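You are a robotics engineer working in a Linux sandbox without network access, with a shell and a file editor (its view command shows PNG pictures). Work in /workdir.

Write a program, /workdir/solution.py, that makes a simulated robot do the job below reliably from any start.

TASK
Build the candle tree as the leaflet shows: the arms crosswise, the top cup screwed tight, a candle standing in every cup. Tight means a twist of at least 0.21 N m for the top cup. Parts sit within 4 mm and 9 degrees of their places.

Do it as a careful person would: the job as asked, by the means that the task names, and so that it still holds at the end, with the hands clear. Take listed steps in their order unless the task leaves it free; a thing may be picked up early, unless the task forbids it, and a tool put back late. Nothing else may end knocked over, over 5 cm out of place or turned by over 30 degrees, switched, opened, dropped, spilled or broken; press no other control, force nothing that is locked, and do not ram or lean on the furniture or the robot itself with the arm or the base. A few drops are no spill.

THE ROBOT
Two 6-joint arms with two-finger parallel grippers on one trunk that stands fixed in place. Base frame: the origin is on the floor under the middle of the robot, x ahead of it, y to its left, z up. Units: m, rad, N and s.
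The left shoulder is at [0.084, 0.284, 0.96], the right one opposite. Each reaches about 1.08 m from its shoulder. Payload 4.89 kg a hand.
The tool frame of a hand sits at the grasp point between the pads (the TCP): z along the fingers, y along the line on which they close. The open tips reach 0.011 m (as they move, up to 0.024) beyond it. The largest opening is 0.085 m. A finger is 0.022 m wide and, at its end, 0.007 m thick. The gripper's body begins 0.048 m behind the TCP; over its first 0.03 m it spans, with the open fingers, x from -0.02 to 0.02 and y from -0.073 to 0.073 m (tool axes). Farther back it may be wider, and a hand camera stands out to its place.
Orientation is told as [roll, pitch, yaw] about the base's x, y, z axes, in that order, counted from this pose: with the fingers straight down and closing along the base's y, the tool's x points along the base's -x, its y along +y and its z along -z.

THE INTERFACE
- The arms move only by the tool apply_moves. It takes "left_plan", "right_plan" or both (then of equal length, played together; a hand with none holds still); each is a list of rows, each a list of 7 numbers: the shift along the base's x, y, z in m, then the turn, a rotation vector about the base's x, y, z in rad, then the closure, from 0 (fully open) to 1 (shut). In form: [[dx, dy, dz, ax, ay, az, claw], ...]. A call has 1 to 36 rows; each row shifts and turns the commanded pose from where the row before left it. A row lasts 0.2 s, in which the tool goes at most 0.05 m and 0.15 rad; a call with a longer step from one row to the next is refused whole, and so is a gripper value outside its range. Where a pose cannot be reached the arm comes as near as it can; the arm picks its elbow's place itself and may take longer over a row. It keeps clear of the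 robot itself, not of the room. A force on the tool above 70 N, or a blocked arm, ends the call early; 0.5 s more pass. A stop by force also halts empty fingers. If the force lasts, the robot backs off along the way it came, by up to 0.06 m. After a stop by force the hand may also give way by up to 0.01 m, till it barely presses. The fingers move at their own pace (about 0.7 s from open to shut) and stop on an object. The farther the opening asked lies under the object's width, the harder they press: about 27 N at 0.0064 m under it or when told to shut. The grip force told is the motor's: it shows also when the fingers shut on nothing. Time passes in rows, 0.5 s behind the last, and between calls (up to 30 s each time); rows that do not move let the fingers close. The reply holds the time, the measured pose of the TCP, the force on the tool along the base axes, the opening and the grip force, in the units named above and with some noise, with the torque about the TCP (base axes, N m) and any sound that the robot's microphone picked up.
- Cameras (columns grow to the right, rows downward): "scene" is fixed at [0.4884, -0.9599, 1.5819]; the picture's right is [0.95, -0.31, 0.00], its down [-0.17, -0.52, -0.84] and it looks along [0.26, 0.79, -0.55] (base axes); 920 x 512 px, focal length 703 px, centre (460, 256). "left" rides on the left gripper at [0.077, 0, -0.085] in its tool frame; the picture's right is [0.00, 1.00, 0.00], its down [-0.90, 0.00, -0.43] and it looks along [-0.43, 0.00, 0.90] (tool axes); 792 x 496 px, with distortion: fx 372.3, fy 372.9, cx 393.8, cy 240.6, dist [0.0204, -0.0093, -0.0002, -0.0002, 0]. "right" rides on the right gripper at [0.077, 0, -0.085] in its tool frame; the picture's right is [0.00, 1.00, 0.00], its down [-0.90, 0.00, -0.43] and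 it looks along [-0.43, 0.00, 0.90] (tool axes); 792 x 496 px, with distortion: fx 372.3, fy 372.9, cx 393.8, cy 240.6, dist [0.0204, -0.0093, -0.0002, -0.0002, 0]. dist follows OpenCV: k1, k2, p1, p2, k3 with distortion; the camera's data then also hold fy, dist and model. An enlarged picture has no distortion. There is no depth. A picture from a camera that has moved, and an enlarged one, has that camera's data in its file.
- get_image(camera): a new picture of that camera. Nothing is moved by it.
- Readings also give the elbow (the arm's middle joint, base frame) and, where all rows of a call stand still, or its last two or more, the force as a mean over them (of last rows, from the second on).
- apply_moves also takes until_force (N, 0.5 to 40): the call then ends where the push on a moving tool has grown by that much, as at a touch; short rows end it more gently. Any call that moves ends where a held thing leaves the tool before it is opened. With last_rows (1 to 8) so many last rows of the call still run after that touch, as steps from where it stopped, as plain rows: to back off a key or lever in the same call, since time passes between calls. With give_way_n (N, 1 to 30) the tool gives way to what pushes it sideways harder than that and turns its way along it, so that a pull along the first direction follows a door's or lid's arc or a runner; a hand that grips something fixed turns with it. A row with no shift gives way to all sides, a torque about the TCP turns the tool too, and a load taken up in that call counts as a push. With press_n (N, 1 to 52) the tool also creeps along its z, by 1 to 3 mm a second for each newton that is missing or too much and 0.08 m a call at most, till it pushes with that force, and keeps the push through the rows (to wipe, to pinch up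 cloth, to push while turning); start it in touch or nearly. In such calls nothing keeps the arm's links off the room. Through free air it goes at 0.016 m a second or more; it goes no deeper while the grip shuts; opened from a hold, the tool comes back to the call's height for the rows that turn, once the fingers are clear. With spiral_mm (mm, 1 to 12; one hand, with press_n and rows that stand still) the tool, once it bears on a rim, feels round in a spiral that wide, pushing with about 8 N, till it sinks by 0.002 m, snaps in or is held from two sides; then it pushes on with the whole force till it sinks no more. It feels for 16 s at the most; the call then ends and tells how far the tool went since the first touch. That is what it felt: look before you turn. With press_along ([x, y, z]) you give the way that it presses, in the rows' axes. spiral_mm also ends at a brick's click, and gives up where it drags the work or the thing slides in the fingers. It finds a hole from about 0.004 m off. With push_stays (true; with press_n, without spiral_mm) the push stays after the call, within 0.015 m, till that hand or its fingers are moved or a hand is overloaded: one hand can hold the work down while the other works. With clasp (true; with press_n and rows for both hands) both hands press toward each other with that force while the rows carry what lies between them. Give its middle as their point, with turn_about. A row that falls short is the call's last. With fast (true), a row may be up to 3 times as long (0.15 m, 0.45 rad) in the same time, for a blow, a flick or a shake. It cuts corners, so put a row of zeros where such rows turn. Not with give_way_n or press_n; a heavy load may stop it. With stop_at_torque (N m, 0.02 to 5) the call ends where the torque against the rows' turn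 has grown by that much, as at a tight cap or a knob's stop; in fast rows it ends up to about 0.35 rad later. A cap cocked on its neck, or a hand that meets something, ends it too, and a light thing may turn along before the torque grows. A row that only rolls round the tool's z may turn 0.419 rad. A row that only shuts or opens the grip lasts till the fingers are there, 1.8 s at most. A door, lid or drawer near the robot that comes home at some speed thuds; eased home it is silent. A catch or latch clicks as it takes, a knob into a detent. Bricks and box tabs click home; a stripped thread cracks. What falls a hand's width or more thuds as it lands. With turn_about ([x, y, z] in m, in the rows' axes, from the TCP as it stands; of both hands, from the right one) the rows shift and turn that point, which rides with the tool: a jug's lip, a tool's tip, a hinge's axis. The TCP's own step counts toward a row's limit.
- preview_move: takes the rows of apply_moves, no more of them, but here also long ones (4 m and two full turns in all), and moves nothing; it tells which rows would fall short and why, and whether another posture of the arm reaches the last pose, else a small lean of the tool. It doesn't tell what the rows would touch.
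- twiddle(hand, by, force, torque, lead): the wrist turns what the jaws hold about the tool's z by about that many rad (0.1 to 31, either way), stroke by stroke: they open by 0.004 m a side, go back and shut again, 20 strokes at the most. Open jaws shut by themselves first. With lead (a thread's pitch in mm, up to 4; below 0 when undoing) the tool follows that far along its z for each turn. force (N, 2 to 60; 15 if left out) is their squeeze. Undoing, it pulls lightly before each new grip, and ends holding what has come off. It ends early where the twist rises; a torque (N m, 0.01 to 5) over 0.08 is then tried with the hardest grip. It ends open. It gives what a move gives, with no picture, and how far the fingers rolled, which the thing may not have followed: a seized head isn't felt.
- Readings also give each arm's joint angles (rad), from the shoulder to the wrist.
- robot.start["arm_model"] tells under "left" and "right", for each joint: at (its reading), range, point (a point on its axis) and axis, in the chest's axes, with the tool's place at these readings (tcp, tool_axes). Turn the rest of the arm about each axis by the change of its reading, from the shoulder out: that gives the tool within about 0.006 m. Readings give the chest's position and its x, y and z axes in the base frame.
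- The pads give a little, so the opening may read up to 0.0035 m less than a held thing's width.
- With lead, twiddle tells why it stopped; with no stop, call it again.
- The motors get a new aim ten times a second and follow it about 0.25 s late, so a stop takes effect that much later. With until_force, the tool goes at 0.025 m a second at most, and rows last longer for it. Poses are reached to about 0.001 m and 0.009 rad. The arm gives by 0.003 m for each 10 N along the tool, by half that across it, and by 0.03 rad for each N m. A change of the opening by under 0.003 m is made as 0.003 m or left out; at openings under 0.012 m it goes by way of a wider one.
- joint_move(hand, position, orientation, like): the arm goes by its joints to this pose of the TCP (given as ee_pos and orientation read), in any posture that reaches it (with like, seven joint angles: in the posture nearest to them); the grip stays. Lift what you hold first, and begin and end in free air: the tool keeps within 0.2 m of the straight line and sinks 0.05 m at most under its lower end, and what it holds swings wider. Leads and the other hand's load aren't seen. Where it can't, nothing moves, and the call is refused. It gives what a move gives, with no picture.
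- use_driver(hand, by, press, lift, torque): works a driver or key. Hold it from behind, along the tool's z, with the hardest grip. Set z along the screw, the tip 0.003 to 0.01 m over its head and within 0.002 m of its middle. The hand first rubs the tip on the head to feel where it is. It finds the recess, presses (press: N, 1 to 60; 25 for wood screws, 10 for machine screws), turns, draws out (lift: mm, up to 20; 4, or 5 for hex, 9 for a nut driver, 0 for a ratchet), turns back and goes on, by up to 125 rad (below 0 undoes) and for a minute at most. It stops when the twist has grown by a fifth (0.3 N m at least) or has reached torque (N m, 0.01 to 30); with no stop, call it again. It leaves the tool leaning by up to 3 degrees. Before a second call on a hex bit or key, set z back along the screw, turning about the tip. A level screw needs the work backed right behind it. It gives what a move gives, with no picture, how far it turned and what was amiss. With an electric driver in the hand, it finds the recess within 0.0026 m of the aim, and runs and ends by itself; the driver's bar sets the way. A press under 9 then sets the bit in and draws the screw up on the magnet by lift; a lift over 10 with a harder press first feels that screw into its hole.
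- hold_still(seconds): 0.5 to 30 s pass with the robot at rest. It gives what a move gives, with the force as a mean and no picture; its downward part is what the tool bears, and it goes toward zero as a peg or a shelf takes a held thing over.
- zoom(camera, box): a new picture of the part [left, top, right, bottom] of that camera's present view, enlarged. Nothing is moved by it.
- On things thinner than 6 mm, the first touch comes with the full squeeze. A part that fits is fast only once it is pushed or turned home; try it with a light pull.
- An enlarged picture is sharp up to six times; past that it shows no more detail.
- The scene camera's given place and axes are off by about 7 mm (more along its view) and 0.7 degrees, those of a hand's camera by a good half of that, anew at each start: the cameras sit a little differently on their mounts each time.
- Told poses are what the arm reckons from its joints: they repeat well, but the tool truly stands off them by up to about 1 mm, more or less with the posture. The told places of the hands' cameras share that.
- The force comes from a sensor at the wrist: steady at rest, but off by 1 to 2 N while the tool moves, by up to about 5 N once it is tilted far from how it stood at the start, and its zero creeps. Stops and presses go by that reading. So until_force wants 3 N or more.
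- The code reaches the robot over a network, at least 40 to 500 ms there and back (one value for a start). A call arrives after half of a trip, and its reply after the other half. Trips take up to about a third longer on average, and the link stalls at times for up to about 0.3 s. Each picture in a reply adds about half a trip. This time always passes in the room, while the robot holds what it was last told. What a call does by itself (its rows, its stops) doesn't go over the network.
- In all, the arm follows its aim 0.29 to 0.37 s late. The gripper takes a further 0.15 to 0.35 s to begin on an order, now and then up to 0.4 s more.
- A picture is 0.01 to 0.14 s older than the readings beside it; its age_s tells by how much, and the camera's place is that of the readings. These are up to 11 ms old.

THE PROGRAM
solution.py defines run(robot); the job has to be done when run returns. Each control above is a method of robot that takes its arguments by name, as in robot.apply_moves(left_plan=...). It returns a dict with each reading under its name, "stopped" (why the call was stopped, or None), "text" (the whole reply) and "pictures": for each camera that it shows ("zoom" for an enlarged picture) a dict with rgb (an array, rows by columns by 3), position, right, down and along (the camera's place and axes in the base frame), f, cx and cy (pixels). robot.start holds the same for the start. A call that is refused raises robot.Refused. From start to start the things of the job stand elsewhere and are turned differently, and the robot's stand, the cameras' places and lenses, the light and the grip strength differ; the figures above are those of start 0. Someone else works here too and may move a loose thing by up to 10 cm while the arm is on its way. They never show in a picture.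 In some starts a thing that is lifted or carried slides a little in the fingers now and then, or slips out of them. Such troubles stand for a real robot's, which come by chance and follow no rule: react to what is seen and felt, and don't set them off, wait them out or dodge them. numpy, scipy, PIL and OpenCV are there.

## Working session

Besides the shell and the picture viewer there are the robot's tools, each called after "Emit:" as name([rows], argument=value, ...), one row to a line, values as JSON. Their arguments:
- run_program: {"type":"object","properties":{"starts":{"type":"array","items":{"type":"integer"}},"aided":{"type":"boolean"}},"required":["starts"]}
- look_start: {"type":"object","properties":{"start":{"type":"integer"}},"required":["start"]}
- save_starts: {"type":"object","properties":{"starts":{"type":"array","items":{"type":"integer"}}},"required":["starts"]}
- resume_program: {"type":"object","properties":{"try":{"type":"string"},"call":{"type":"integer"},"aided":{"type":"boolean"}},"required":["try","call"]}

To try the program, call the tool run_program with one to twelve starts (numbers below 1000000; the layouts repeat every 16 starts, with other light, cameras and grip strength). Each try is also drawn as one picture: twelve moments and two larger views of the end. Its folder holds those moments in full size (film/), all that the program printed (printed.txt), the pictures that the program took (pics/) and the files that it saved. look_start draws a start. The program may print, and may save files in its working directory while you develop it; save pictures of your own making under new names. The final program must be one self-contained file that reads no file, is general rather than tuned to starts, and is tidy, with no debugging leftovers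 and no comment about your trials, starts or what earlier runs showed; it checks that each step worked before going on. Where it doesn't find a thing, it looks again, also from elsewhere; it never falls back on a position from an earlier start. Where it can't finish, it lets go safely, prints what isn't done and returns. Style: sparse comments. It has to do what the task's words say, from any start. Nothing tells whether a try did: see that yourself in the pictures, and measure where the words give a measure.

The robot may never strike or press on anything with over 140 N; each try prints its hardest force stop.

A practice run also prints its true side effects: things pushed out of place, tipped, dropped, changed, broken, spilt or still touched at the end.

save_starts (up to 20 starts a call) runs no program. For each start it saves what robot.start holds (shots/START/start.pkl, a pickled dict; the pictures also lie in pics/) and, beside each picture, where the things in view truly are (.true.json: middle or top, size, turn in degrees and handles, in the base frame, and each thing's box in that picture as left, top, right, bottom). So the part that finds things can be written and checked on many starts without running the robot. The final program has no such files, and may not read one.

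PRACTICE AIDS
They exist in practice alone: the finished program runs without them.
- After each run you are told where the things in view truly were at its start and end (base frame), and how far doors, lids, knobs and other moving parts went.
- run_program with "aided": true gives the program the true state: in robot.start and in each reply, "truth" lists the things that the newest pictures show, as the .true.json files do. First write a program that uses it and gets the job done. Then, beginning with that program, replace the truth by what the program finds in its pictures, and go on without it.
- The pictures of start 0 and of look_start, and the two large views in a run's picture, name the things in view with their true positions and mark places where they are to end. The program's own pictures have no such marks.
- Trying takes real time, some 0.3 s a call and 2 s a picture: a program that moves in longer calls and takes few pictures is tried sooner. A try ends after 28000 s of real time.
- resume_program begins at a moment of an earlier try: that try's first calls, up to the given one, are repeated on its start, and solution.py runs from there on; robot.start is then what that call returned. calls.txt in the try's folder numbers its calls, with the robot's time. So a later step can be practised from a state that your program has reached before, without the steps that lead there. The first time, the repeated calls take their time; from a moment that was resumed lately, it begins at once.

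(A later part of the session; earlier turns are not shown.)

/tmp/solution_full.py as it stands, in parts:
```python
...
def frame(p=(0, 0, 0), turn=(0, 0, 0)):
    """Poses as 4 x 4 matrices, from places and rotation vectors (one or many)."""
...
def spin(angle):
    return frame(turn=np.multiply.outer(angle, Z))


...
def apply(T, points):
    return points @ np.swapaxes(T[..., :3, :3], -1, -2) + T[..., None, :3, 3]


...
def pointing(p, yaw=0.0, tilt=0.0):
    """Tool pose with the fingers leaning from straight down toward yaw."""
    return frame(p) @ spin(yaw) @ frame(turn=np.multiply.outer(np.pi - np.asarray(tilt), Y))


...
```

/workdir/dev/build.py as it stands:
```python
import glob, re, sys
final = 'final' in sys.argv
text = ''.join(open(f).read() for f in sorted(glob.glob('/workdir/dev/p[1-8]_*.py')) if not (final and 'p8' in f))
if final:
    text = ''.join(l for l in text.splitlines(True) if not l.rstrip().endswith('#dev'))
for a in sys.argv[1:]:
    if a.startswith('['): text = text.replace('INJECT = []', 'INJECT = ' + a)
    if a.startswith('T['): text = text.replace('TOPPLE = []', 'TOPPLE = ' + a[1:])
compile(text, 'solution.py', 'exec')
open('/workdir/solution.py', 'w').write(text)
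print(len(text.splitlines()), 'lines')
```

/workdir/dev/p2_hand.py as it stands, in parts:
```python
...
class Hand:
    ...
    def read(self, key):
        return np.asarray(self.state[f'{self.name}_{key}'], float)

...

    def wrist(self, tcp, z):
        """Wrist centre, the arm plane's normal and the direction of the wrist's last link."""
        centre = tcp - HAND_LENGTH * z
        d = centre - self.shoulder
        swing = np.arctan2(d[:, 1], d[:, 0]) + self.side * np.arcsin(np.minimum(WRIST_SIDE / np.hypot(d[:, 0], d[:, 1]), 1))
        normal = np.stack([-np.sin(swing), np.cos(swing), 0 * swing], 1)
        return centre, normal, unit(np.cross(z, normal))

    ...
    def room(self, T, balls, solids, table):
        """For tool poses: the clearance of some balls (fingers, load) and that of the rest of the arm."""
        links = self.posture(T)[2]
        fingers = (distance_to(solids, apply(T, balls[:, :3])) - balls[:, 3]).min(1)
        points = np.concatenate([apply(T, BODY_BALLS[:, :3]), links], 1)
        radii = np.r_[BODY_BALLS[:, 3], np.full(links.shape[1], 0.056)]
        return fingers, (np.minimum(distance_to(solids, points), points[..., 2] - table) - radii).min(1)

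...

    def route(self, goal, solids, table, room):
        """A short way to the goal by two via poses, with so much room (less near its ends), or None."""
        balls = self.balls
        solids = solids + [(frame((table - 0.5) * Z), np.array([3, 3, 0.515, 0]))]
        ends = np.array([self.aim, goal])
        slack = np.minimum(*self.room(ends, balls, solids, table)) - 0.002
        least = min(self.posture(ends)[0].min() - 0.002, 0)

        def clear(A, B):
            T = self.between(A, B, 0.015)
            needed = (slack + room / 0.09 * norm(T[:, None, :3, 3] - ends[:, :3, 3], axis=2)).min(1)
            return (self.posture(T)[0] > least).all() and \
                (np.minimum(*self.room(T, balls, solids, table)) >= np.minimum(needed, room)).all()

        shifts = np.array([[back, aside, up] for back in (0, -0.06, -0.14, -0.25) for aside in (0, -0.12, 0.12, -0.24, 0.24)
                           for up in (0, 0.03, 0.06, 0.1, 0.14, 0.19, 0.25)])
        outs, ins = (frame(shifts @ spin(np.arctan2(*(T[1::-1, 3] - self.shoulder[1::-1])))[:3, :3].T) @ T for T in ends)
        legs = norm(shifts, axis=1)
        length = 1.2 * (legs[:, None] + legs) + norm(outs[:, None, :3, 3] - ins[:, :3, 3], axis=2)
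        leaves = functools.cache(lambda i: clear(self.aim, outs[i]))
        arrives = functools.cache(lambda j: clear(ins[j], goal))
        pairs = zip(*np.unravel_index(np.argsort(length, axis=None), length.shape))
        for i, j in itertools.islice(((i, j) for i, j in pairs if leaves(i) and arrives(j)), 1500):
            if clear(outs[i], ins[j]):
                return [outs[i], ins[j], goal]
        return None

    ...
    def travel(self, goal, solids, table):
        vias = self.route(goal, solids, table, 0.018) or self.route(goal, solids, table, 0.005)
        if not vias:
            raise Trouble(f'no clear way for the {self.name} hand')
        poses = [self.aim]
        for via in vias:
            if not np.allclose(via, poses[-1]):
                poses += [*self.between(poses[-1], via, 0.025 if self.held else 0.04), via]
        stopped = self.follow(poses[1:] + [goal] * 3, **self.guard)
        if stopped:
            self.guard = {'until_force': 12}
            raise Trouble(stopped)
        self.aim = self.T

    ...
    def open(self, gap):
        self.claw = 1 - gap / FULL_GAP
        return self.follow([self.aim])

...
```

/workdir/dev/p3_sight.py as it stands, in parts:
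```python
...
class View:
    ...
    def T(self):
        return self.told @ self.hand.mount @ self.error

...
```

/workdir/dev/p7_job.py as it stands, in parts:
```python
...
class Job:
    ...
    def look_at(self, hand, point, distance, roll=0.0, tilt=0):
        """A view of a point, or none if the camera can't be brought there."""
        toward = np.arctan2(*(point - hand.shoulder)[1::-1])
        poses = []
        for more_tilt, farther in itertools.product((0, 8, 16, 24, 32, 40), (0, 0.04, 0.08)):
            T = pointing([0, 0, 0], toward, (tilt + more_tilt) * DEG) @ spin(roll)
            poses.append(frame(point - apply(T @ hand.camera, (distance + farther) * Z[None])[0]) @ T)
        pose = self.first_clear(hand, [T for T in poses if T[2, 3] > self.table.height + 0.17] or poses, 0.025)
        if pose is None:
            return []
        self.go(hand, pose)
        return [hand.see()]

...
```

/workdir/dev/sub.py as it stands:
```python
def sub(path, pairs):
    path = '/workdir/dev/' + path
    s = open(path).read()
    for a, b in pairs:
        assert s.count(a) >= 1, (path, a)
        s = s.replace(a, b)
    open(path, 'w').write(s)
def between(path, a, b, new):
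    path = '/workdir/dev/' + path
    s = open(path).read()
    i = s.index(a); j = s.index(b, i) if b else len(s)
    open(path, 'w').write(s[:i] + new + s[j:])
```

```bash
cd /workdir; cat > /tmp/e.py <<'E'
exec(open('dev/sub.py').read())
sub('p2_hand.py', [
('''    def route(self, goal, solids, table, room):
        """A short way to the goal by two via poses, with so much room (less near its ends), or None."""
        balls = self.balls
''', '''    def route(self, goal, solids, table, room, sidestep=(0, 0, 0)):
        """A short way to the goal by some via poses, with so much room (less near its ends), or None."""
        balls, start = self.balls, frame(sidestep) @ self.aim
'''),
('''        shifts = np.array([[back, aside, up] for back''', '''        if not clear(self.aim, start):
            return None
        shifts = np.array([[back, aside, up] for back'''),
('''        outs, ins = (frame(shifts @ spin(np.arctan2(*(T[1::-1, 3] - self.shoulder[1::-1])))[:3, :3].T) @ T for T in ends)
''', '''        outs, ins = (frame(apply(spin(self.bearing(T[:3, 3])), shifts)) @ T for T in (start, goal))
'''),
("clear(self.aim, outs[i]))", "clear(start, outs[i]))"),
("return [outs[i], ins[j], goal]", "return [start, outs[i], ins[j], goal]"),
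('''        vias = self.route(goal, solids, table, 0.018) or self.route(goal, solids, table, 0.005)
''', '''        sidesteps = [(0.005, length * way) for length in (0.025, 0.06) for way in spin(np.arange(8) * np.pi / 4)[:, :3, 0]]
        routes = (self.route(goal, solids, table, *terms) for terms in [(0.018,), (0.005,), *sidesteps, (0.001,)])
        vias = next(filter(None, routes), None)
'''),
('''    def wrist(self, tcp, z):''', '''    def bearing(self, point):
        return np.arctan2(*(point - self.shoulder)[1::-1])

    def wrist(self, tcp, z):'''),
])
sub('p7_job.py', [
('''        toward = np.arctan2(*(point - hand.shoulder)[1::-1])
''', ''), ("pointing([0, 0, 0], toward, (tilt", "pointing([0, 0, 0], hand.bearing(point), (tilt")])
E
python3 /tmp/e.py; cat >> /tmp/t20.py <<'E'
    h.follow = lambda poses, **k: print('path', len(poses), [P[:3, 3] for P in poses[::4]], np.minimum(*h.room(np.array(poses), h.balls, solids, table)).round(3))
    t0 = time.process_time(); h.travel(goal, solids, table); print(time.process_time() - t0)
E
python3 /tmp/t20.py | grep -A1 "^path"
```

```text
path 22 [array([0.903, 0.307, 0.802]), array([0.915, 0.307, 0.832]), array([0.869, 0.304, 0.89 ]), array([0.822, 0.301, 0.948]), array([0.793, 0.21 , 0.948]), array([0.786, 0.187, 0.948])] [0.006 0.012 0.012 0.016 0.022 0.022 0.007 0.013 0.032 0.043 0.044 0.044 0.044 0.039 0.028 0.028 0.027 0.022 0.022 0.022 0.022 0.022]
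2.417618139
--
path 44 [array([0.903, 0.307, 0.812]), array([0.911, 0.277, 0.847]), array([0.904, 0.218, 0.917]), array([0.89 , 0.176, 0.947]), array([0.853, 0.129, 0.924]), array([0.816, 0.081, 0.902]), array([0.779, 0.034, 0.88 ]), array([ 0.742, -0.013,  0.858]), array([ 0.705, -0.06 ,  0.835]), array([ 0.668, -0.108,  0.813]), array([ 0.64 , -0.143,  0.796])] [0.009 0.014 0.014 0.014 0.013 0.023 0.013 0.008 0.019 0.036 0.044 0.044 0.044 0.038 0.03  0.025 0.024 0.026 0.022 0.021 0.026 0.031 0.028 0.025 0.024 0.026 0.029 0.036 0.044 0.043 0.042 0.039 0.038 0.044 0.044 0.044 0.044 0.044 0.044 0.044 0.044 0.044 0.044 0.044]
2.909549276
```

```bash
cd /workdir; python dev/build.py
```

```text
1766 lines
```

Emit:
run_program(starts=[61,62,63,64,65,66,67,68,69,70,71,72])

```text
start 61: the program ran to its end; ended at 972 s after 338 calls; force stops 0; side effects: none; picture: runs/029_start61/film.png
truly, at the start (base frame, m): candle tree foot middle [0.647, -0.142, 0.822], turned -135.0 degrees; birch bead middle [0.854, 0.089, 0.754], turned 117.0 degrees; long arm middle [0.712, 0.142, 0.753], turned -106.0 degrees; birch bead middle [0.714, 0.392, 0.754], turned 119.0 degrees; medium arm middle [0.939, 0.213, 0.753], turned 100.0 degrees; birch bead middle [0.738, 0.329, 0.754], turned -130.0 degrees; short arm middle [0.875, 0.411, 0.753], turned 0.0 degrees; beeswax candle middle [0.802, -0.236, 0.788], turned -90.0 degrees; beeswax candle middle [0.802, -0.292, 0.788], turned -90.0 degrees; beeswax candle middle [0.802, -0.348, 0.788], turned -90.0 degrees; beeswax candle middle [0.802, -0.404, 0.788], turned -90.0 degrees; beeswax candle middle [0.858, -0.264, 0.788], turned -90.0 degrees; beeswax candle middle [0.858, -0.32, 0.788], turned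 -90.0 degrees; beeswax candle middle [0.858, -0.376, 0.788], turned -90.0 degrees; top cup middle [0.708, -0.332, 0.757], turned 131.0 degrees
truly, at the end (base frame, m): candle tree foot middle [0.648, -0.145, 0.822], turned -136.0 degrees; birch bead middle [0.648, -0.145, 0.786], turned 99.0 degrees; long arm middle [0.648, -0.145, 0.813], turned -139.0 degrees; birch bead middle [0.647, -0.145, 0.826], turned 85.0 degrees; medium arm middle [0.648, -0.145, 0.853], turned 131.0 degrees; birch bead middle [0.648, -0.145, 0.866], turned -165.0 degrees; short arm middle [0.648, -0.145, 0.893], turned 38.0 degrees; beeswax candle middle [0.735, -0.07, 0.854], turned -110.0 degrees; beeswax candle middle [0.56, -0.22, 0.854], turned -50.0 degrees; beeswax candle middle [0.59, -0.078, 0.894], turned -34.0 degrees; beeswax candle middle [0.601, -0.183, 0.934], turned -67.0 degrees; beeswax candle middle [0.705, -0.211, 0.894], turned -109.0 degrees; beeswax candle middle [0.695, -0.108, 0.934], turned -52.0 degrees; beeswax candle middle [0.647, -0.145, 0.954], turned -80.0 degrees; top cup middle [0.648, -0.145, 0.909], turned 0.0 degrees
The candle tree is built.

start 62: the program ran to its end; ended at 928 s after 354 calls; force stops 0; side effects: none; picture: runs/029_start62/film.png
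truly, at the start (base frame, m): candle tree foot middle [0.716, 0.101, 0.822], turned 30.0 degrees; birch bead middle [0.89, 0.19, 0.754], turned 4.0 degrees; long arm middle [0.624, 0.341, 0.753], turned 84.0 degrees; birch bead middle [0.717, 0.361, 0.754], turned 143.0 degrees; medium arm middle [0.717, 0.514, 0.753], turned 101.0 degrees; birch bead middle [0.862, 0.473, 0.754], turned 114.0 degrees; short arm middle [0.871, 0.071, 0.753], turned -60.0 degrees; beeswax candle middle [0.802, -0.136, 0.788], turned -90.0 degrees; beeswax candle middle [0.802, -0.192, 0.788], turned -90.0 degrees; beeswax candle middle [0.802, -0.248, 0.788], turned -90.0 degrees; beeswax candle middle [0.802, -0.304, 0.788], turned -90.0 degrees; beeswax candle middle [0.858, -0.164, 0.788], turned -90.0 degrees; beeswax candle middle [0.858, -0.22, 0.788], turned -90.0 degrees; beeswax candle middle [0.858, -0.276, 0.788], turned -90.0 degrees; top cup middle [0.769, -0.03, 0.757], turned -5.0 degrees
truly, at the end (base frame, m): candle tree foot middle [0.717, 0.101, 0.822], turned 30.0 degrees; birch bead middle [0.717, 0.1, 0.786], turned -18.0 degrees; long arm middle [0.717, 0.101, 0.813], turned 26.0 degrees; birch bead middle [0.717, 0.101, 0.826], turned 124.0 degrees; medium arm middle [0.717, 0.101, 0.853], turned -65.0 degrees; birch bead middle [0.717, 0.1, 0.866], turned 82.0 degrees; short arm middle [0.717, 0.101, 0.893], turned 23.0 degrees; beeswax candle middle [0.82, 0.152, 0.854], turned -63.0 degrees; beeswax candle middle [0.613, 0.05, 0.854], turned -94.0 degrees; beeswax candle middle [0.772, 0.124, 0.934], turned -38.0 degrees; beeswax candle middle [0.716, 0.101, 0.954], turned -66.0 degrees; beeswax candle middle [0.754, 0.022, 0.894], turned -95.0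 degrees; beeswax candle middle [0.679, 0.181, 0.894], turned -96.0 degrees; beeswax candle middle [0.661, 0.077, 0.934], turned -67.0 degrees; top cup middle [0.717, 0.101, 0.909], turned 88.0 degrees
The candle tree is built.

start 63: the program ran to its end; ended at 880 s after 340 calls; force stops 0; side effects: none; picture: runs/029_start63/film.png
truly, at the start (base frame, m): candle tree foot middle [0.813, 0.12, 0.822], turned 112.0 degrees; birch bead middle [0.916, 0.331, 0.754], turned -139.0 degrees; long arm middle [0.742, 0.419, 0.753], turned 87.0 degrees; birch bead middle [0.805, 0.314, 0.754], turned 170.0 degrees; medium arm middle [0.904, 0.231, 0.753], turned 0.0 degrees; birch bead middle [0.969, 0.115, 0.754], turned -22.0 degrees; short arm middle [0.932, 0.52, 0.753], turned -80.0 degrees; beeswax candle middle [0.852, -0.086, 0.788], turned -90.0 degrees; beeswax candle middle [0.852, -0.142, 0.788], turned -90.0 degrees; beeswax candle middle [0.852, -0.198, 0.788], turned -90.0 degrees; beeswax candle middle [0.852, -0.254, 0.788], turned -90.0 degrees; beeswax candle middle [0.908, -0.114, 0.788], turned -90.0 degrees; beeswax candle middle [0.908, -0.17, 0.788], turned -90.0 degrees; beeswax candle middle [0.908, -0.226, 0.788], turned -90.0 degrees; top cup middle [0.733, -0.338, 0.757], turned -177.0 degrees
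truly, at the end (base frame, m): candle tree foot middle [0.813, 0.12, 0.822], turned 112.0 degrees; birch bead middle [0.814, 0.12, 0.866], turned -172.0 degrees; long arm middle [0.813, 0.12, 0.813], turned 20.0 degrees; birch bead middle [0.813, 0.12, 0.826], turned 160.0 degrees; medium arm middle [0.813, 0.12, 0.853], turned -71.0 degrees; birch bead middle [0.813, 0.12, 0.786], turned 14.0 degrees; short arm middle [0.813, 0.12, 0.893], turned -162.0 degrees; beeswax candle middle [0.921, 0.159, 0.854], turned -71.0 degrees; beeswax candle middle [0.705, 0.081, 0.854], turned -86.0 degrees; beeswax candle middle [0.87, 0.139, 0.934], turned -72.0 degrees; beeswax candle middle [0.813, 0.12, 0.954], turned -41.0 degrees; beeswax candle middle [0.842, 0.037, 0.894], turned -116.0 degrees; beeswax candle middle [0.784, 0.203, 0.894], turned -41.0 degrees; beeswax candle middle [0.756, 0.101, 0.934], turned -56.0 degrees; top cup middle [0.813, 0.12, 0.909], turned 92.0 degrees
The candle tree is built.

start 64: the program ran to its end; ended at 933 s after 392 calls; force stops 0; side effects: none; picture: runs/029_start64/film.png
truly, at the start (base frame, m): candle tree foot middle [0.77, 0.025, 0.822], turned 0.0 degrees; birch bead middle [0.996, 0.038, 0.754], turned -60.0 degrees; long arm middle [0.744, 0.399, 0.753], turned -84.0 degrees; birch bead middle [1.03, 0.48, 0.754], turned -18.0 degrees; medium arm middle [0.933, 0.533, 0.753], turned -119.0 degrees; birch bead middle [0.846, 0.332, 0.754], turned -171.0 degrees; short arm middle [0.937, 0.237, 0.753], turned 30.0 degrees; beeswax candle middle [0.852, -0.136, 0.788], turned -90.0 degrees; beeswax candle middle [0.852, -0.192, 0.788], turned -90.0 degrees; beeswax candle middle [0.852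, -0.248, 0.788], turned -90.0 degrees; beeswax candle middle [0.852, -0.304, 0.788], turned -90.0 degrees; beeswax candle middle [0.908, -0.164, 0.788], turned -90.0 degrees; beeswax candle middle [0.908, -0.22, 0.788], turned -90.0 degrees; beeswax candle middle [0.908, -0.276, 0.788], turned -90.0 degrees; top cup middle [0.895, -0.028, 0.757], turned -79.0 degrees
truly, at the end (base frame, m): candle tree foot middle [0.771, 0.025, 0.822], turned -1.0 degrees; birch bead middle [0.771, 0.025, 0.786], turned -50.0 degrees; long arm middle [0.771, 0.025, 0.813], turned 178.0 degrees; birch bead middle [0.771, 0.025, 0.866], turned -72.0 degrees; medium arm middle [0.771, 0.025, 0.853], turned -94.0 degrees; birch bead middle [0.771, 0.025, 0.826], turned 172.0 degrees; short arm middle [0.771, 0.025, 0.893], turned -4.0 degrees; beeswax candle middle [0.886, 0.02, 0.854], turned -103.0 degrees; beeswax candle middle [0.656, 0.03, 0.854], turned -93.0 degrees; beeswax candle middle [0.83, 0.021, 0.934], turned -27.0 degrees; beeswax candle middle [0.71, 0.029, 0.934], turned -64.0 degrees; beeswax candle middle [0.765, -0.063, 0.894], turned -109.0 degrees; beeswax candle middle [0.776, 0.113, 0.894], turned -33.0 degrees; beeswax candle middle [0.771, 0.025, 0.954], turned -63.0 degrees; top cup middle [0.771, 0.025, 0.909], turned 89.0 degrees
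Trouble: the bead is not where it was
The candle tree is built.

start 65: the program ran to its end; ended at 899 s after 368 calls; force stops 0; side effects: none; picture: runs/029_start65/film.png
truly, at the start (base frame, m): candle tree foot middle [0.854, 0.148, 0.822], turned 157.0 degrees; birch bead middle [0.906, 0.344, 0.754], turned 42.0 degrees; long arm middle [0.686, 0.484, 0.753], turned -102.0 degrees; birch bead middle [0.708, 0.16, 0.754], turned -164.0 degrees; medium arm middle [0.818, 0.457, 0.753], turned -72.0 degrees; birch bead middle [0.664, 0.265, 0.754], turned 150.0 degrees; short arm middle [0.95, 0.531, 0.753], turned 43.0 degrees; beeswax candle middle [0.802, -0.086, 0.788], turned -90.0 degrees; beeswax candle middle [0.802, -0.142, 0.788], turned -90.0 degrees; beeswax candle middle [0.802, -0.198, 0.788], turned -90.0 degrees; beeswax candle middle [0.802, -0.254, 0.788], turned -90.0 degrees; beeswax candle middle [0.858, -0.114, 0.788], turned -90.0 degrees; beeswax candle middle [0.858, -0.17, 0.788], turned -90.0 degrees; beeswax candle middle [0.858, -0.226, 0.788], turned -90.0 degrees; top cup middle [0.704, -0.084, 0.757], turned -102.0 degrees
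truly, at the end (base frame, m): candle tree foot middle [0.854, 0.148, 0.822], turned 157.0 degrees; birch bead middle [0.854, 0.149, 0.826], turned 28.0 degrees; long arm middle [0.854, 0.149, 0.813], turned 65.0 degrees; birch bead middle [0.854, 0.148, 0.786], turned -155.0 degrees; medium arm middle [0.854, 0.148, 0.853], turned -26.0 degrees; birch bead middle [0.853, 0.148, 0.866], turned 131.0 degrees; short arm middle [0.854, 0.148, 0.893], turned 63.0 degrees; beeswax candle middle [0.902, 0.253, 0.854], turned -25.0 degrees; beeswax candle middle [0.933, 0.109, 0.894], turned -71.0 degrees; beeswax candle middle [0.881, 0.201, 0.934], turned -72.0 degrees; beeswax candle middle [0.853, 0.149, 0.954], turned -67.0 degrees; beeswax candle middle [0.805, 0.044, 0.854], turned -85.0 degrees; beeswax candle middle [0.775, 0.187, 0.894], turned -42.0 degrees; beeswax candle middle [0.826, 0.095, 0.934], turned -57.0 degrees; top cup middle [0.854, 0.148, 0.909], turned 140.0 degrees
Trouble: the long arm is not where it was
The candle tree is built.

start 66: the program ran to its end; ended at 1004 s after 409 calls; force stops 0; side effects: none; picture: runs/029_start66/film.png
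truly, at the start (base frame, m): candle tree foot middle [0.897, 0.088, 0.822], turned -61.0 degrees; birch bead middle [0.79, 0.425, 0.754], turned -118.0 degrees; long arm middle [0.654, 0.391, 0.753], turned 97.0 degrees; birch bead middle [0.745, 0.291, 0.754], turned -121.0 degrees; medium arm middle [0.716, 0.143, 0.753], turned 62.0 degrees; birch bead middle [0.958, 0.212, 0.754], turned -4.0 degrees; short arm middle [0.96, 0.545, 0.753], turned 139.0 degrees; beeswax candle middle [0.802, -0.086, 0.788], turned -90.0 degrees; beeswax candle middle [0.802, -0.142, 0.788], turned -90.0 degrees; beeswax candle middle [0.802, -0.198, 0.788], turned -90.0 degrees; beeswax candle middle [0.802, -0.254, 0.788], turned -90.0 degrees; beeswax candle middle [0.858, -0.114, 0.788], turned -90.0 degrees; beeswax candle middle [0.858, -0.17, 0.788], turned -90.0 degrees; beeswax candle middle [0.858, -0.226, 0.788], turned -90.0 degrees; top cup middle [0.944, -0.095, 0.757], turned 86.0 degrees
truly, at the end (base frame, m): candle tree foot middle [0.875, 0.115, 0.822], turned -62.0 degrees; birch bead middle [0.875, 0.115, 0.866], turned -159.0 degrees; long arm middle [0.875, 0.115, 0.813], turned 116.0 degrees; birch bead middle [0.876, 0.115, 0.826], turned -131.0 degrees; medium arm middle [0.875, 0.115, 0.853], turned 24.0 degrees; birch bead middle [0.876, 0.115, 0.786], turned -19.0 degrees; short arm middle [0.875, 0.115, 0.893], turned 113.0 degrees; beeswax candle middle [0.824, 0.218, 0.854], turned -78.0 degrees; beeswax candle middle [0.955, 0.151, 0.894], turned -62.0 degrees; beeswax candle middle [0.899, 0.06, 0.934], turned -81.0 degrees; beeswax candle middle [0.852, 0.171, 0.934], turned -64.0 degrees; beeswax candle middle [0.795, 0.079, 0.894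], turned -111.0 degrees; beeswax candle middle [0.875, 0.115, 0.954], turned -66.0 degrees; top cup middle [0.875, 0.115, 0.909], turned -6.0 degrees
Trouble: the long arm is not where it was
The candle tree is built.

start 67: the program ran to its end; ended at 914 s after 350 calls; force stops 0; side effects: none; picture: runs/029_start67/film.png
truly, at the start (base frame, m): candle tree foot middle [0.792, 0.063, 0.822], turned 72.0 degrees; birch bead middle [1.004, 0.548, 0.754], turned 158.0 degrees; long arm middle [0.897, 0.216, 0.753], turned -174.0 degrees; birch bead middle [1.046, 0.312, 0.754], turned -139.0 degrees; medium arm middle [0.673, 0.346, 0.753], turned 81.0 degrees; birch bead middle [0.982, 0.318, 0.754], turned -120.0 degrees; short arm middle [0.812, 0.327, 0.753], turned -4.0 degrees; beeswax candle middle [0.802, -0.136, 0.788], turned -90.0 degrees; beeswax candle middle [0.802, -0.192, 0.788], turned -90.0 degrees; beeswax candle middle [0.802, -0.248, 0.788], turned -90.0 degrees; beeswax candle middle [0.802, -0.304, 0.788], turned -90.0 degrees; beeswax candle middle [0.858, -0.164, 0.788], turned -90.0 degrees; beeswax candle middle [0.858, -0.22, 0.788], turned -90.0 degrees; beeswax candle middle [0.858, -0.276, 0.788], turned -90.0 degrees; top cup middle [0.66, -0.137, 0.757], turned -42.0 degrees
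truly, at the end (base frame, m): candle tree foot middle [0.792, 0.063, 0.822], turned 73.0 degrees; birch bead middle [0.792, 0.064, 0.866], turned 122.0 degrees; long arm middle [0.792, 0.063, 0.813], turned -109.0 degrees; birch bead middle [0.792, 0.064, 0.826], turned -165.0 degrees; medium arm middle [0.792, 0.063, 0.853], turned -21.0 degrees; birch bead middle [0.792, 0.063, 0.786], turned -162.0 degrees; short arm middle [0.792, 0.063, 0.893], turned 68.0 degrees; beeswax candle middle [0.83, 0.171, 0.854], turned -20.0 degrees; beeswax candle middle [0.754, -0.045, 0.854], turned -80.0 degrees; beeswax candle middle [0.814, 0.119, 0.934], turned -52.0 degrees; beeswax candle middle [0.792, 0.063, 0.954], turned -66.0 degrees; beeswax candle middle [0.874, 0.032, 0.894], turned -66.0 degrees; beeswax candle middle [0.71, 0.095, 0.894], turned -96.0 degrees; beeswax candle middle [0.769, 0.008, 0.934], turned -67.0 degrees; top cup middle [0.792, 0.063, 0.909], turned -159.0 degrees
The candle tree is built.

start 68: the program ran to its end; ended at 967 s after 377 calls; force stops 0; side effects: none; picture: runs/029_start68/film.png
truly, at the start (base frame, m): candle tree foot middle [0.784, 0.156, 0.822], turned 13.0 degrees; birch bead middle [0.899, 0.194, 0.754], turned -142.0 degrees; long arm middle [0.646, 0.244, 0.753], turned 99.0 degrees; birch bead middle [0.927, 0.122, 0.754], turned -115.0 degrees; medium arm middle [0.798, 0.389, 0.753], turned -74.0 degrees; birch bead middle [1.002, 0.487, 0.754], turned 2.0 degrees; short arm middle [0.942, 0.356, 0.753], turned 13.0 degrees; beeswax candle middle [0.802, -0.136, 0.788], turned -90.0 degrees; beeswax candle middle [0.802, -0.192, 0.788], turned -90.0 degrees; beeswax candle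 middle [0.802, -0.248, 0.788], turned -90.0 degrees; beeswax candle middle [0.802, -0.304, 0.788], turned -90.0 degrees; beeswax candle middle [0.858, -0.164, 0.788], turned -90.0 degrees; beeswax candle middle [0.858, -0.22, 0.788], turned -90.0 degrees; beeswax candle middle [0.858, -0.276, 0.788], turned -90.0 degrees; top cup middle [0.667, -0.185, 0.757], turned -42.0 degrees
truly, at the end (base frame, m): candle tree foot middle [0.784, 0.152, 0.822], turned 11.0 degrees; birch bead middle [0.784, 0.152, 0.786], turned -133.0 degrees; long arm middle [0.783, 0.152, 0.813], turned 8.0 degrees; birch bead middle [0.784, 0.152, 0.826], turned -136.0 degrees; medium arm middle [0.784, 0.152, 0.853], turned -82.0 degrees; birch bead middle [0.783, 0.152, 0.866], turned -34.0 degrees; short arm middle [0.783, 0.152, 0.893], turned 6.0 degrees; beeswax candle middle [0.897, 0.169, 0.854], turned -82.0 degrees; beeswax candle middle [0.67, 0.135, 0.854], turned -82.0 degrees; beeswax candle middle [0.843, 0.158, 0.934], turned -84.0 degrees; beeswax candle middle [0.784, 0.152, 0.954], turned -53.0 degrees; beeswax candle middle [0.796, 0.065, 0.894], turned -112.0 degrees; beeswax candle middle [0.772, 0.239, 0.894], turned -38.0 degrees; beeswax candle middle [0.724, 0.146, 0.934], turned -54.0 degrees; top cup middle [0.784, 0.152, 0.909], turned -172.0 degrees
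Trouble: the long arm is not where it was
The candle tree is built.

start 69: the program ran to its end; ended at 804 s after 333 calls; force stops 0; side effects: none; picture: runs/029_start69/film.png
truly, at the start (base frame, m): candle tree foot middle [0.685, 0.149, 0.822], turned 59.0 degrees; birch bead middle [0.932, 0.509, 0.754], turned -78.0 degrees; long arm middle [0.728, 0.48, 0.753], turned -93.0 degrees; birch bead middle [0.965, 0.226, 0.754], turned -102.0 degrees; medium arm middle [0.825, 0.394, 0.753], turned 117.0 degrees; birch bead middle [0.869, 0.249, 0.754], turned -118.0 degrees; short arm middle [0.902, 0.145, 0.753], turned 156.0 degrees; beeswax candle middle [0.852, -0.036, 0.788], turned -90.0 degrees; beeswax candle middle [0.852, -0.092, 0.788], turned -90.0 degrees; beeswax candle middle [0.852, -0.148, 0.788], turned -90.0 degrees; beeswax candle middle [0.852, -0.204, 0.788], turned -90.0 degrees; beeswax candle middle [0.908, -0.064, 0.788], turned -90.0 degrees; beeswax candle middle [0.908, -0.12, 0.788], turned -90.0 degrees; beeswax candle middle [0.908, -0.176, 0.788], turned -90.0 degrees; top cup middle [0.903, 0.069, 0.757], turned 92.0 degrees
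truly, at the end (base frame, m): candle tree foot middle [0.685, 0.15, 0.822], turned 59.0 degrees; birch bead middle [0.685, 0.15, 0.866], turned -113.0 degrees; long arm middle [0.685, 0.15, 0.813], turned -123.0 degrees; birch bead middle [0.685, 0.15, 0.826], turned -113.0 degrees; medium arm middle [0.685, 0.15, 0.853], turned 146.0 degrees; birch bead middle [0.685, 0.15, 0.786], turned -123.0 degrees; short arm middle [0.685, 0.15, 0.893], turned -126.0 degrees; beeswax candle middle [0.748, 0.246, 0.854], turned -33.0 degrees; beeswax candle middle [0.622, 0.053, 0.854], turned -93.0 degrees; beeswax candle middle [0.612, 0.198, 0.894], turned -79.0 degrees; beeswax candle middle [0.65, 0.101, 0.934], turned -51.0 degrees; beeswax candle middle [0.758, 0.1, 0.894], turned -109.0 degrees; beeswax candle middle [0.72, 0.198, 0.934], turned -96.0 degrees; beeswax candle middle [0.685, 0.149, 0.954], turned -64.0 degrees; top cup middle [0.685, 0.15, 0.909], turned -36.0 degrees
The candle tree is built.

start 70: the program ran to its end; ended at 1086 s after 473 calls; force stops 0; side effects: none; picture: runs/029_start70/film.png
truly, at the start (base frame, m): candle tree foot middle [0.843, 0.033, 0.822], turned -169.0 degrees; birch bead middle [0.986, 0.295, 0.754], turned -153.0 degrees; long arm middle [0.679, 0.362, 0.753], turned -102.0 degrees; birch bead middle [0.954, 0.193, 0.754], turned 68.0 degrees; medium arm middle [0.851, 0.243, 0.753], turned -113.0 degrees; birch bead middle [0.679, 0.158, 0.754], turned 105.0 degrees; short arm middle [0.859, 0.469, 0.753], turned -35.0 degrees; beeswax candle middle [0.802, -0.186, 0.788], turned -90.0 degrees; beeswax candle middle [0.802, -0.242, 0.788], turned -90.0 degrees; beeswax candle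 middle [0.802, -0.298, 0.788], turned -90.0 degrees; beeswax candle middle [0.802, -0.354, 0.788], turned -90.0 degrees; beeswax candle middle [0.858, -0.214, 0.788], turned -90.0 degrees; beeswax candle middle [0.858, -0.27, 0.788], turned -90.0 degrees; beeswax candle middle [0.858, -0.326, 0.788], turned -90.0 degrees; top cup middle [0.955, -0.268, 0.757], turned 25.0 degrees
truly, at the end (base frame, m): candle tree foot middle [0.843, 0.033, 0.822], turned -170.0 degrees; birch bead middle [0.843, 0.033, 0.866], turned -169.0 degrees; long arm middle [0.843, 0.032, 0.813], turned 98.0 degrees; birch bead middle [0.844, 0.032, 0.786], turned 60.0 degrees; medium arm middle [0.844, 0.033, 0.853], turned 7.0 degrees; birch bead middle [0.843, 0.033, 0.826], turned 75.0 degrees; short arm middle [0.844, 0.033, 0.893], turned -84.0 degrees; beeswax candle middle [0.859, -0.081, 0.854], turned -158.0 degrees; beeswax candle middle [0.827, 0.146, 0.854], turned -82.0 degrees; beeswax candle middle [0.849, -0.027, 0.934], turned -39.0 degrees; beeswax candle middle [0.843, 0.032, 0.954], turned -68.0 degrees; beeswax candle middle [0.93, 0.044, 0.894], turned -37.0 degrees; beeswax candle middle [0.756, 0.021, 0.894], turned -98.0 degrees; beeswax candle middle [0.837, 0.092, 0.934], turned -69.0 degrees; top cup middle [0.843, 0.033, 0.909], turned -126.0 degrees
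Trouble: the short arm slipped out of the left hand
Trouble: the top cup slipped out of the right hand
Trouble: the top cup slipped out of the left hand
The candle tree is built.

start 71: the program ran to its end; ended at 841 s after 357 calls; force stops 0; side effects: none; picture: runs/029_start71/film.png
truly, at the start (base frame, m): candle tree foot middle [0.888, 0.131, 0.822], turned -98.0 degrees; birch bead middle [0.99, 0.228, 0.754], turned -177.0 degrees; long arm middle [0.685, 0.409, 0.753], turned -109.0 degrees; birch bead middle [0.91, 0.458, 0.754], turned -46.0 degrees; medium arm middle [0.795, 0.49, 0.753], turned 84.0 degrees; birch bead middle [0.994, 0.024, 0.754], turned 149.0 degrees; short arm middle [0.904, 0.334, 0.753], turned 138.0 degrees; beeswax candle middle [0.852, -0.086, 0.788], turned -90.0 degrees; beeswax candle middle [0.852, -0.142, 0.788], turned -90.0 degrees; beeswax candle middle [0.852, -0.198, 0.788], turned -90.0 degrees; beeswax candle middle [0.852, -0.254, 0.788], turned -90.0 degrees; beeswax candle middle [0.908, -0.114, 0.788], turned -90.0 degrees; beeswax candle middle [0.908, -0.17, 0.788], turned -90.0 degrees; beeswax candle middle [0.908, -0.226, 0.788], turned -90.0 degrees; top cup middle [0.791, 0.006, 0.757], turned -105.0 degrees
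truly, at the end (base frame, m): candle tree foot middle [0.889, 0.155, 0.822], turned -99.0 degrees; birch bead middle [0.889, 0.156, 0.786], turned -173.0 degrees; long arm middle [0.889, 0.155, 0.813], turned 79.0 degrees; birch bead middle [0.889, 0.156, 0.826], turned -57.0 degrees; medium arm middle [0.889, 0.156, 0.853], turned -12.0 degrees; birch bead middle [0.889, 0.156, 0.866], turned 136.0 degrees; short arm middle [0.889, 0.155, 0.893], turned 76.0 degrees; beeswax candle middle [0.867, 0.042, 0.854], turned -26.0 degrees; beeswax candle middle [0.91, 0.268, 0.854], turned -101.0 degrees; beeswax candle middle [0.874, 0.097, 0.934], turned -43.0 degrees; beeswax candle middle [0.903, 0.214, 0.934], turned -44.0 degrees; beeswax candle middle [0.975, 0.137, 0.894], turned -42.0 degrees; beeswax candle middle [0.803, 0.174, 0.894], turned -42.0 degrees; beeswax candle middle [0.889, 0.155, 0.954], turned -58.0 degrees; top cup middle [0.889, 0.155, 0.909], turned 115.0 degrees
The candle tree is built.

start 72: the program ran to its end; ended at 996 s after 356 calls; force stops 0; side effects: none; picture: runs/029_start72/film.png
truly, at the start (base frame, m): candle tree foot middle [0.866, -0.029, 0.822], turned -26.0 degrees; birch bead middle [0.956, 0.175, 0.754], turned -138.0 degrees; long arm middle [0.67, 0.227, 0.753], turned 86.0 degrees; birch bead middle [0.937, 0.38, 0.754], turned -77.0 degrees; medium arm middle [0.708, 0.495, 0.753], turned -117.0 degrees; birch bead middle [0.867, 0.183, 0.754], turned 163.0 degrees; short arm middle [0.853, 0.375, 0.753], turned -95.0 degrees; beeswax candle middle [0.802, -0.136, 0.788], turned -90.0 degrees; beeswax candle middle [0.802, -0.192, 0.788], turned -90.0 degrees; beeswax candle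 middle [0.802, -0.248, 0.788], turned -90.0 degrees; beeswax candle middle [0.802, -0.304, 0.788], turned -90.0 degrees; beeswax candle middle [0.858, -0.164, 0.788], turned -90.0 degrees; beeswax candle middle [0.858, -0.22, 0.788], turned -90.0 degrees; beeswax candle middle [0.858, -0.276, 0.788], turned -90.0 degrees; top cup middle [0.649, -0.023, 0.757], turned 23.0 degrees
truly, at the end (base frame, m): candle tree foot middle [0.816, -0.004, 0.822], turned -26.0 degrees; birch bead middle [0.816, -0.004, 0.826], turned -168.0 degrees; long arm middle [0.816, -0.004, 0.813], turned 63.0 degrees; birch bead middle [0.816, -0.005, 0.866], turned -104.0 degrees; medium arm middle [0.816, -0.005, 0.853], turned 152.0 degrees; birch bead middle [0.816, -0.004, 0.786], turned 136.0 degrees; short arm middle [0.816, -0.004, 0.893], turned -120.0 degrees; beeswax candle middle [0.764, -0.108, 0.854], turned -162.0 degrees; beeswax candle middle [0.738, 0.037, 0.894], turned -58.0 degrees; beeswax candle middle [0.867, 0.098, 0.854], turned -87.0 degrees; beeswax candle middle [0.816, -0.005, 0.954], turned -74.0 degrees; beeswax candle middle [0.893, -0.046, 0.894], turned -118.0 degrees; beeswax candle middle [0.846, 0.047, 0.934], turned -60.0 degrees; beeswax candle middle [0.786, -0.057, 0.934], turned -75.0 degrees; top cup middle [0.816, -0.004, 0.909], turned -122.0 degrees
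The candle tree is built.
```

```bash
cd /workdir; ls runs | tail -20; for d in runs/029_*; do echo $d; grep -i "torques" $d/log.txt | tail -3; done
```

```text
027_start33
027_start36
027_start39
027_start44
028_start33
028_start36
028_start39
028_start44
029_start61
029_start62
029_start63
029_start64
029_start65
029_start66
029_start67
029_start68
029_start69
029_start70
029_start71
029_start72
runs/029_start61
  torques [0.    0.033 0.053 0.062 0.073 0.092 0.133 0.193 0.203 0.233 0.193 0.292 0.283 0.312 0.333 0.352] -0.0025 [-1.9 -1.4 11.3]
runs/029_start62
  torques [0.    0.043 0.043 0.062 0.053 0.062 0.143 0.182 0.233 0.253 0.253 0.253 0.242 0.302 0.312 0.323 0.343 0.352] -0.0025 [-3.   0.9  7.1]
runs/029_start63
  torques [0.    0.055 0.085 0.125 0.195 0.255 0.295 0.295 0.315 0.355 0.305] -0.005 [-1.   0.1  8. ]
runs/029_start64
  torques [0.   0.05 0.05 0.09 0.14 0.22 0.21 0.17 0.22 0.27 0.26 0.26 0.32 0.33 0.35 0.36] -0.01 [-1.2  1.7  6.6]
runs/029_start65
  torques [0.    0.033 0.043 0.043 0.062 0.073 0.152 0.212 0.233 0.263 0.263 0.312 0.333 0.333] -0.0025 [ 0.7 -2.2  8.3]
runs/029_start66
  torques [0.   0.05 0.06 0.06 0.08 0.14 0.2  0.22 0.23 0.27 0.32 0.34 0.39 0.41] 0.0 [ 0.  -0.5  9.3]
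runs/029_start67
  torques [0.   0.04 0.06 0.06 0.05 0.06 0.15 0.22 0.21 0.24 0.29 0.3  0.34 0.33 0.28] -0.03 [-0.7  1.6  8.9]
runs/029_start68
  torques [0.    0.045 0.045 0.035 0.055 0.055 0.045 0.065 0.175 0.205 0.225 0.235 0.275 0.285 0.285 0.315 0.325] 0.015 [-1.9  0.  12. ]
runs/029_start69
  torques [0.   0.04 0.05 0.05 0.08 0.11 0.2  0.19 0.24 0.26 0.27 0.32 0.32 0.31 0.29] -0.01 [-2.2 -0.7  7.8]
runs/029_start70
  torques [0.    0.045 0.035 0.055 0.055 0.145 0.165 0.215 0.215 0.225 0.285 0.275 0.285 0.325 0.295] -0.005 [-1.4 -0.5  6.1]
runs/029_start71
  torques [0.   0.04 0.04 0.04 0.05 0.08 0.14 0.14 0.17 0.19 0.25 0.26 0.25 0.26 0.29 0.25 0.27 0.28 0.32 0.33] -0.04 [2.  0.  4.5]
runs/029_start72
  torques [0.    0.033 0.043 0.073 0.073 0.163 0.193 0.203 0.323 0.312 0.383 0.422 0.422] -0.0025 [-0.1 -3.   7.9]
```

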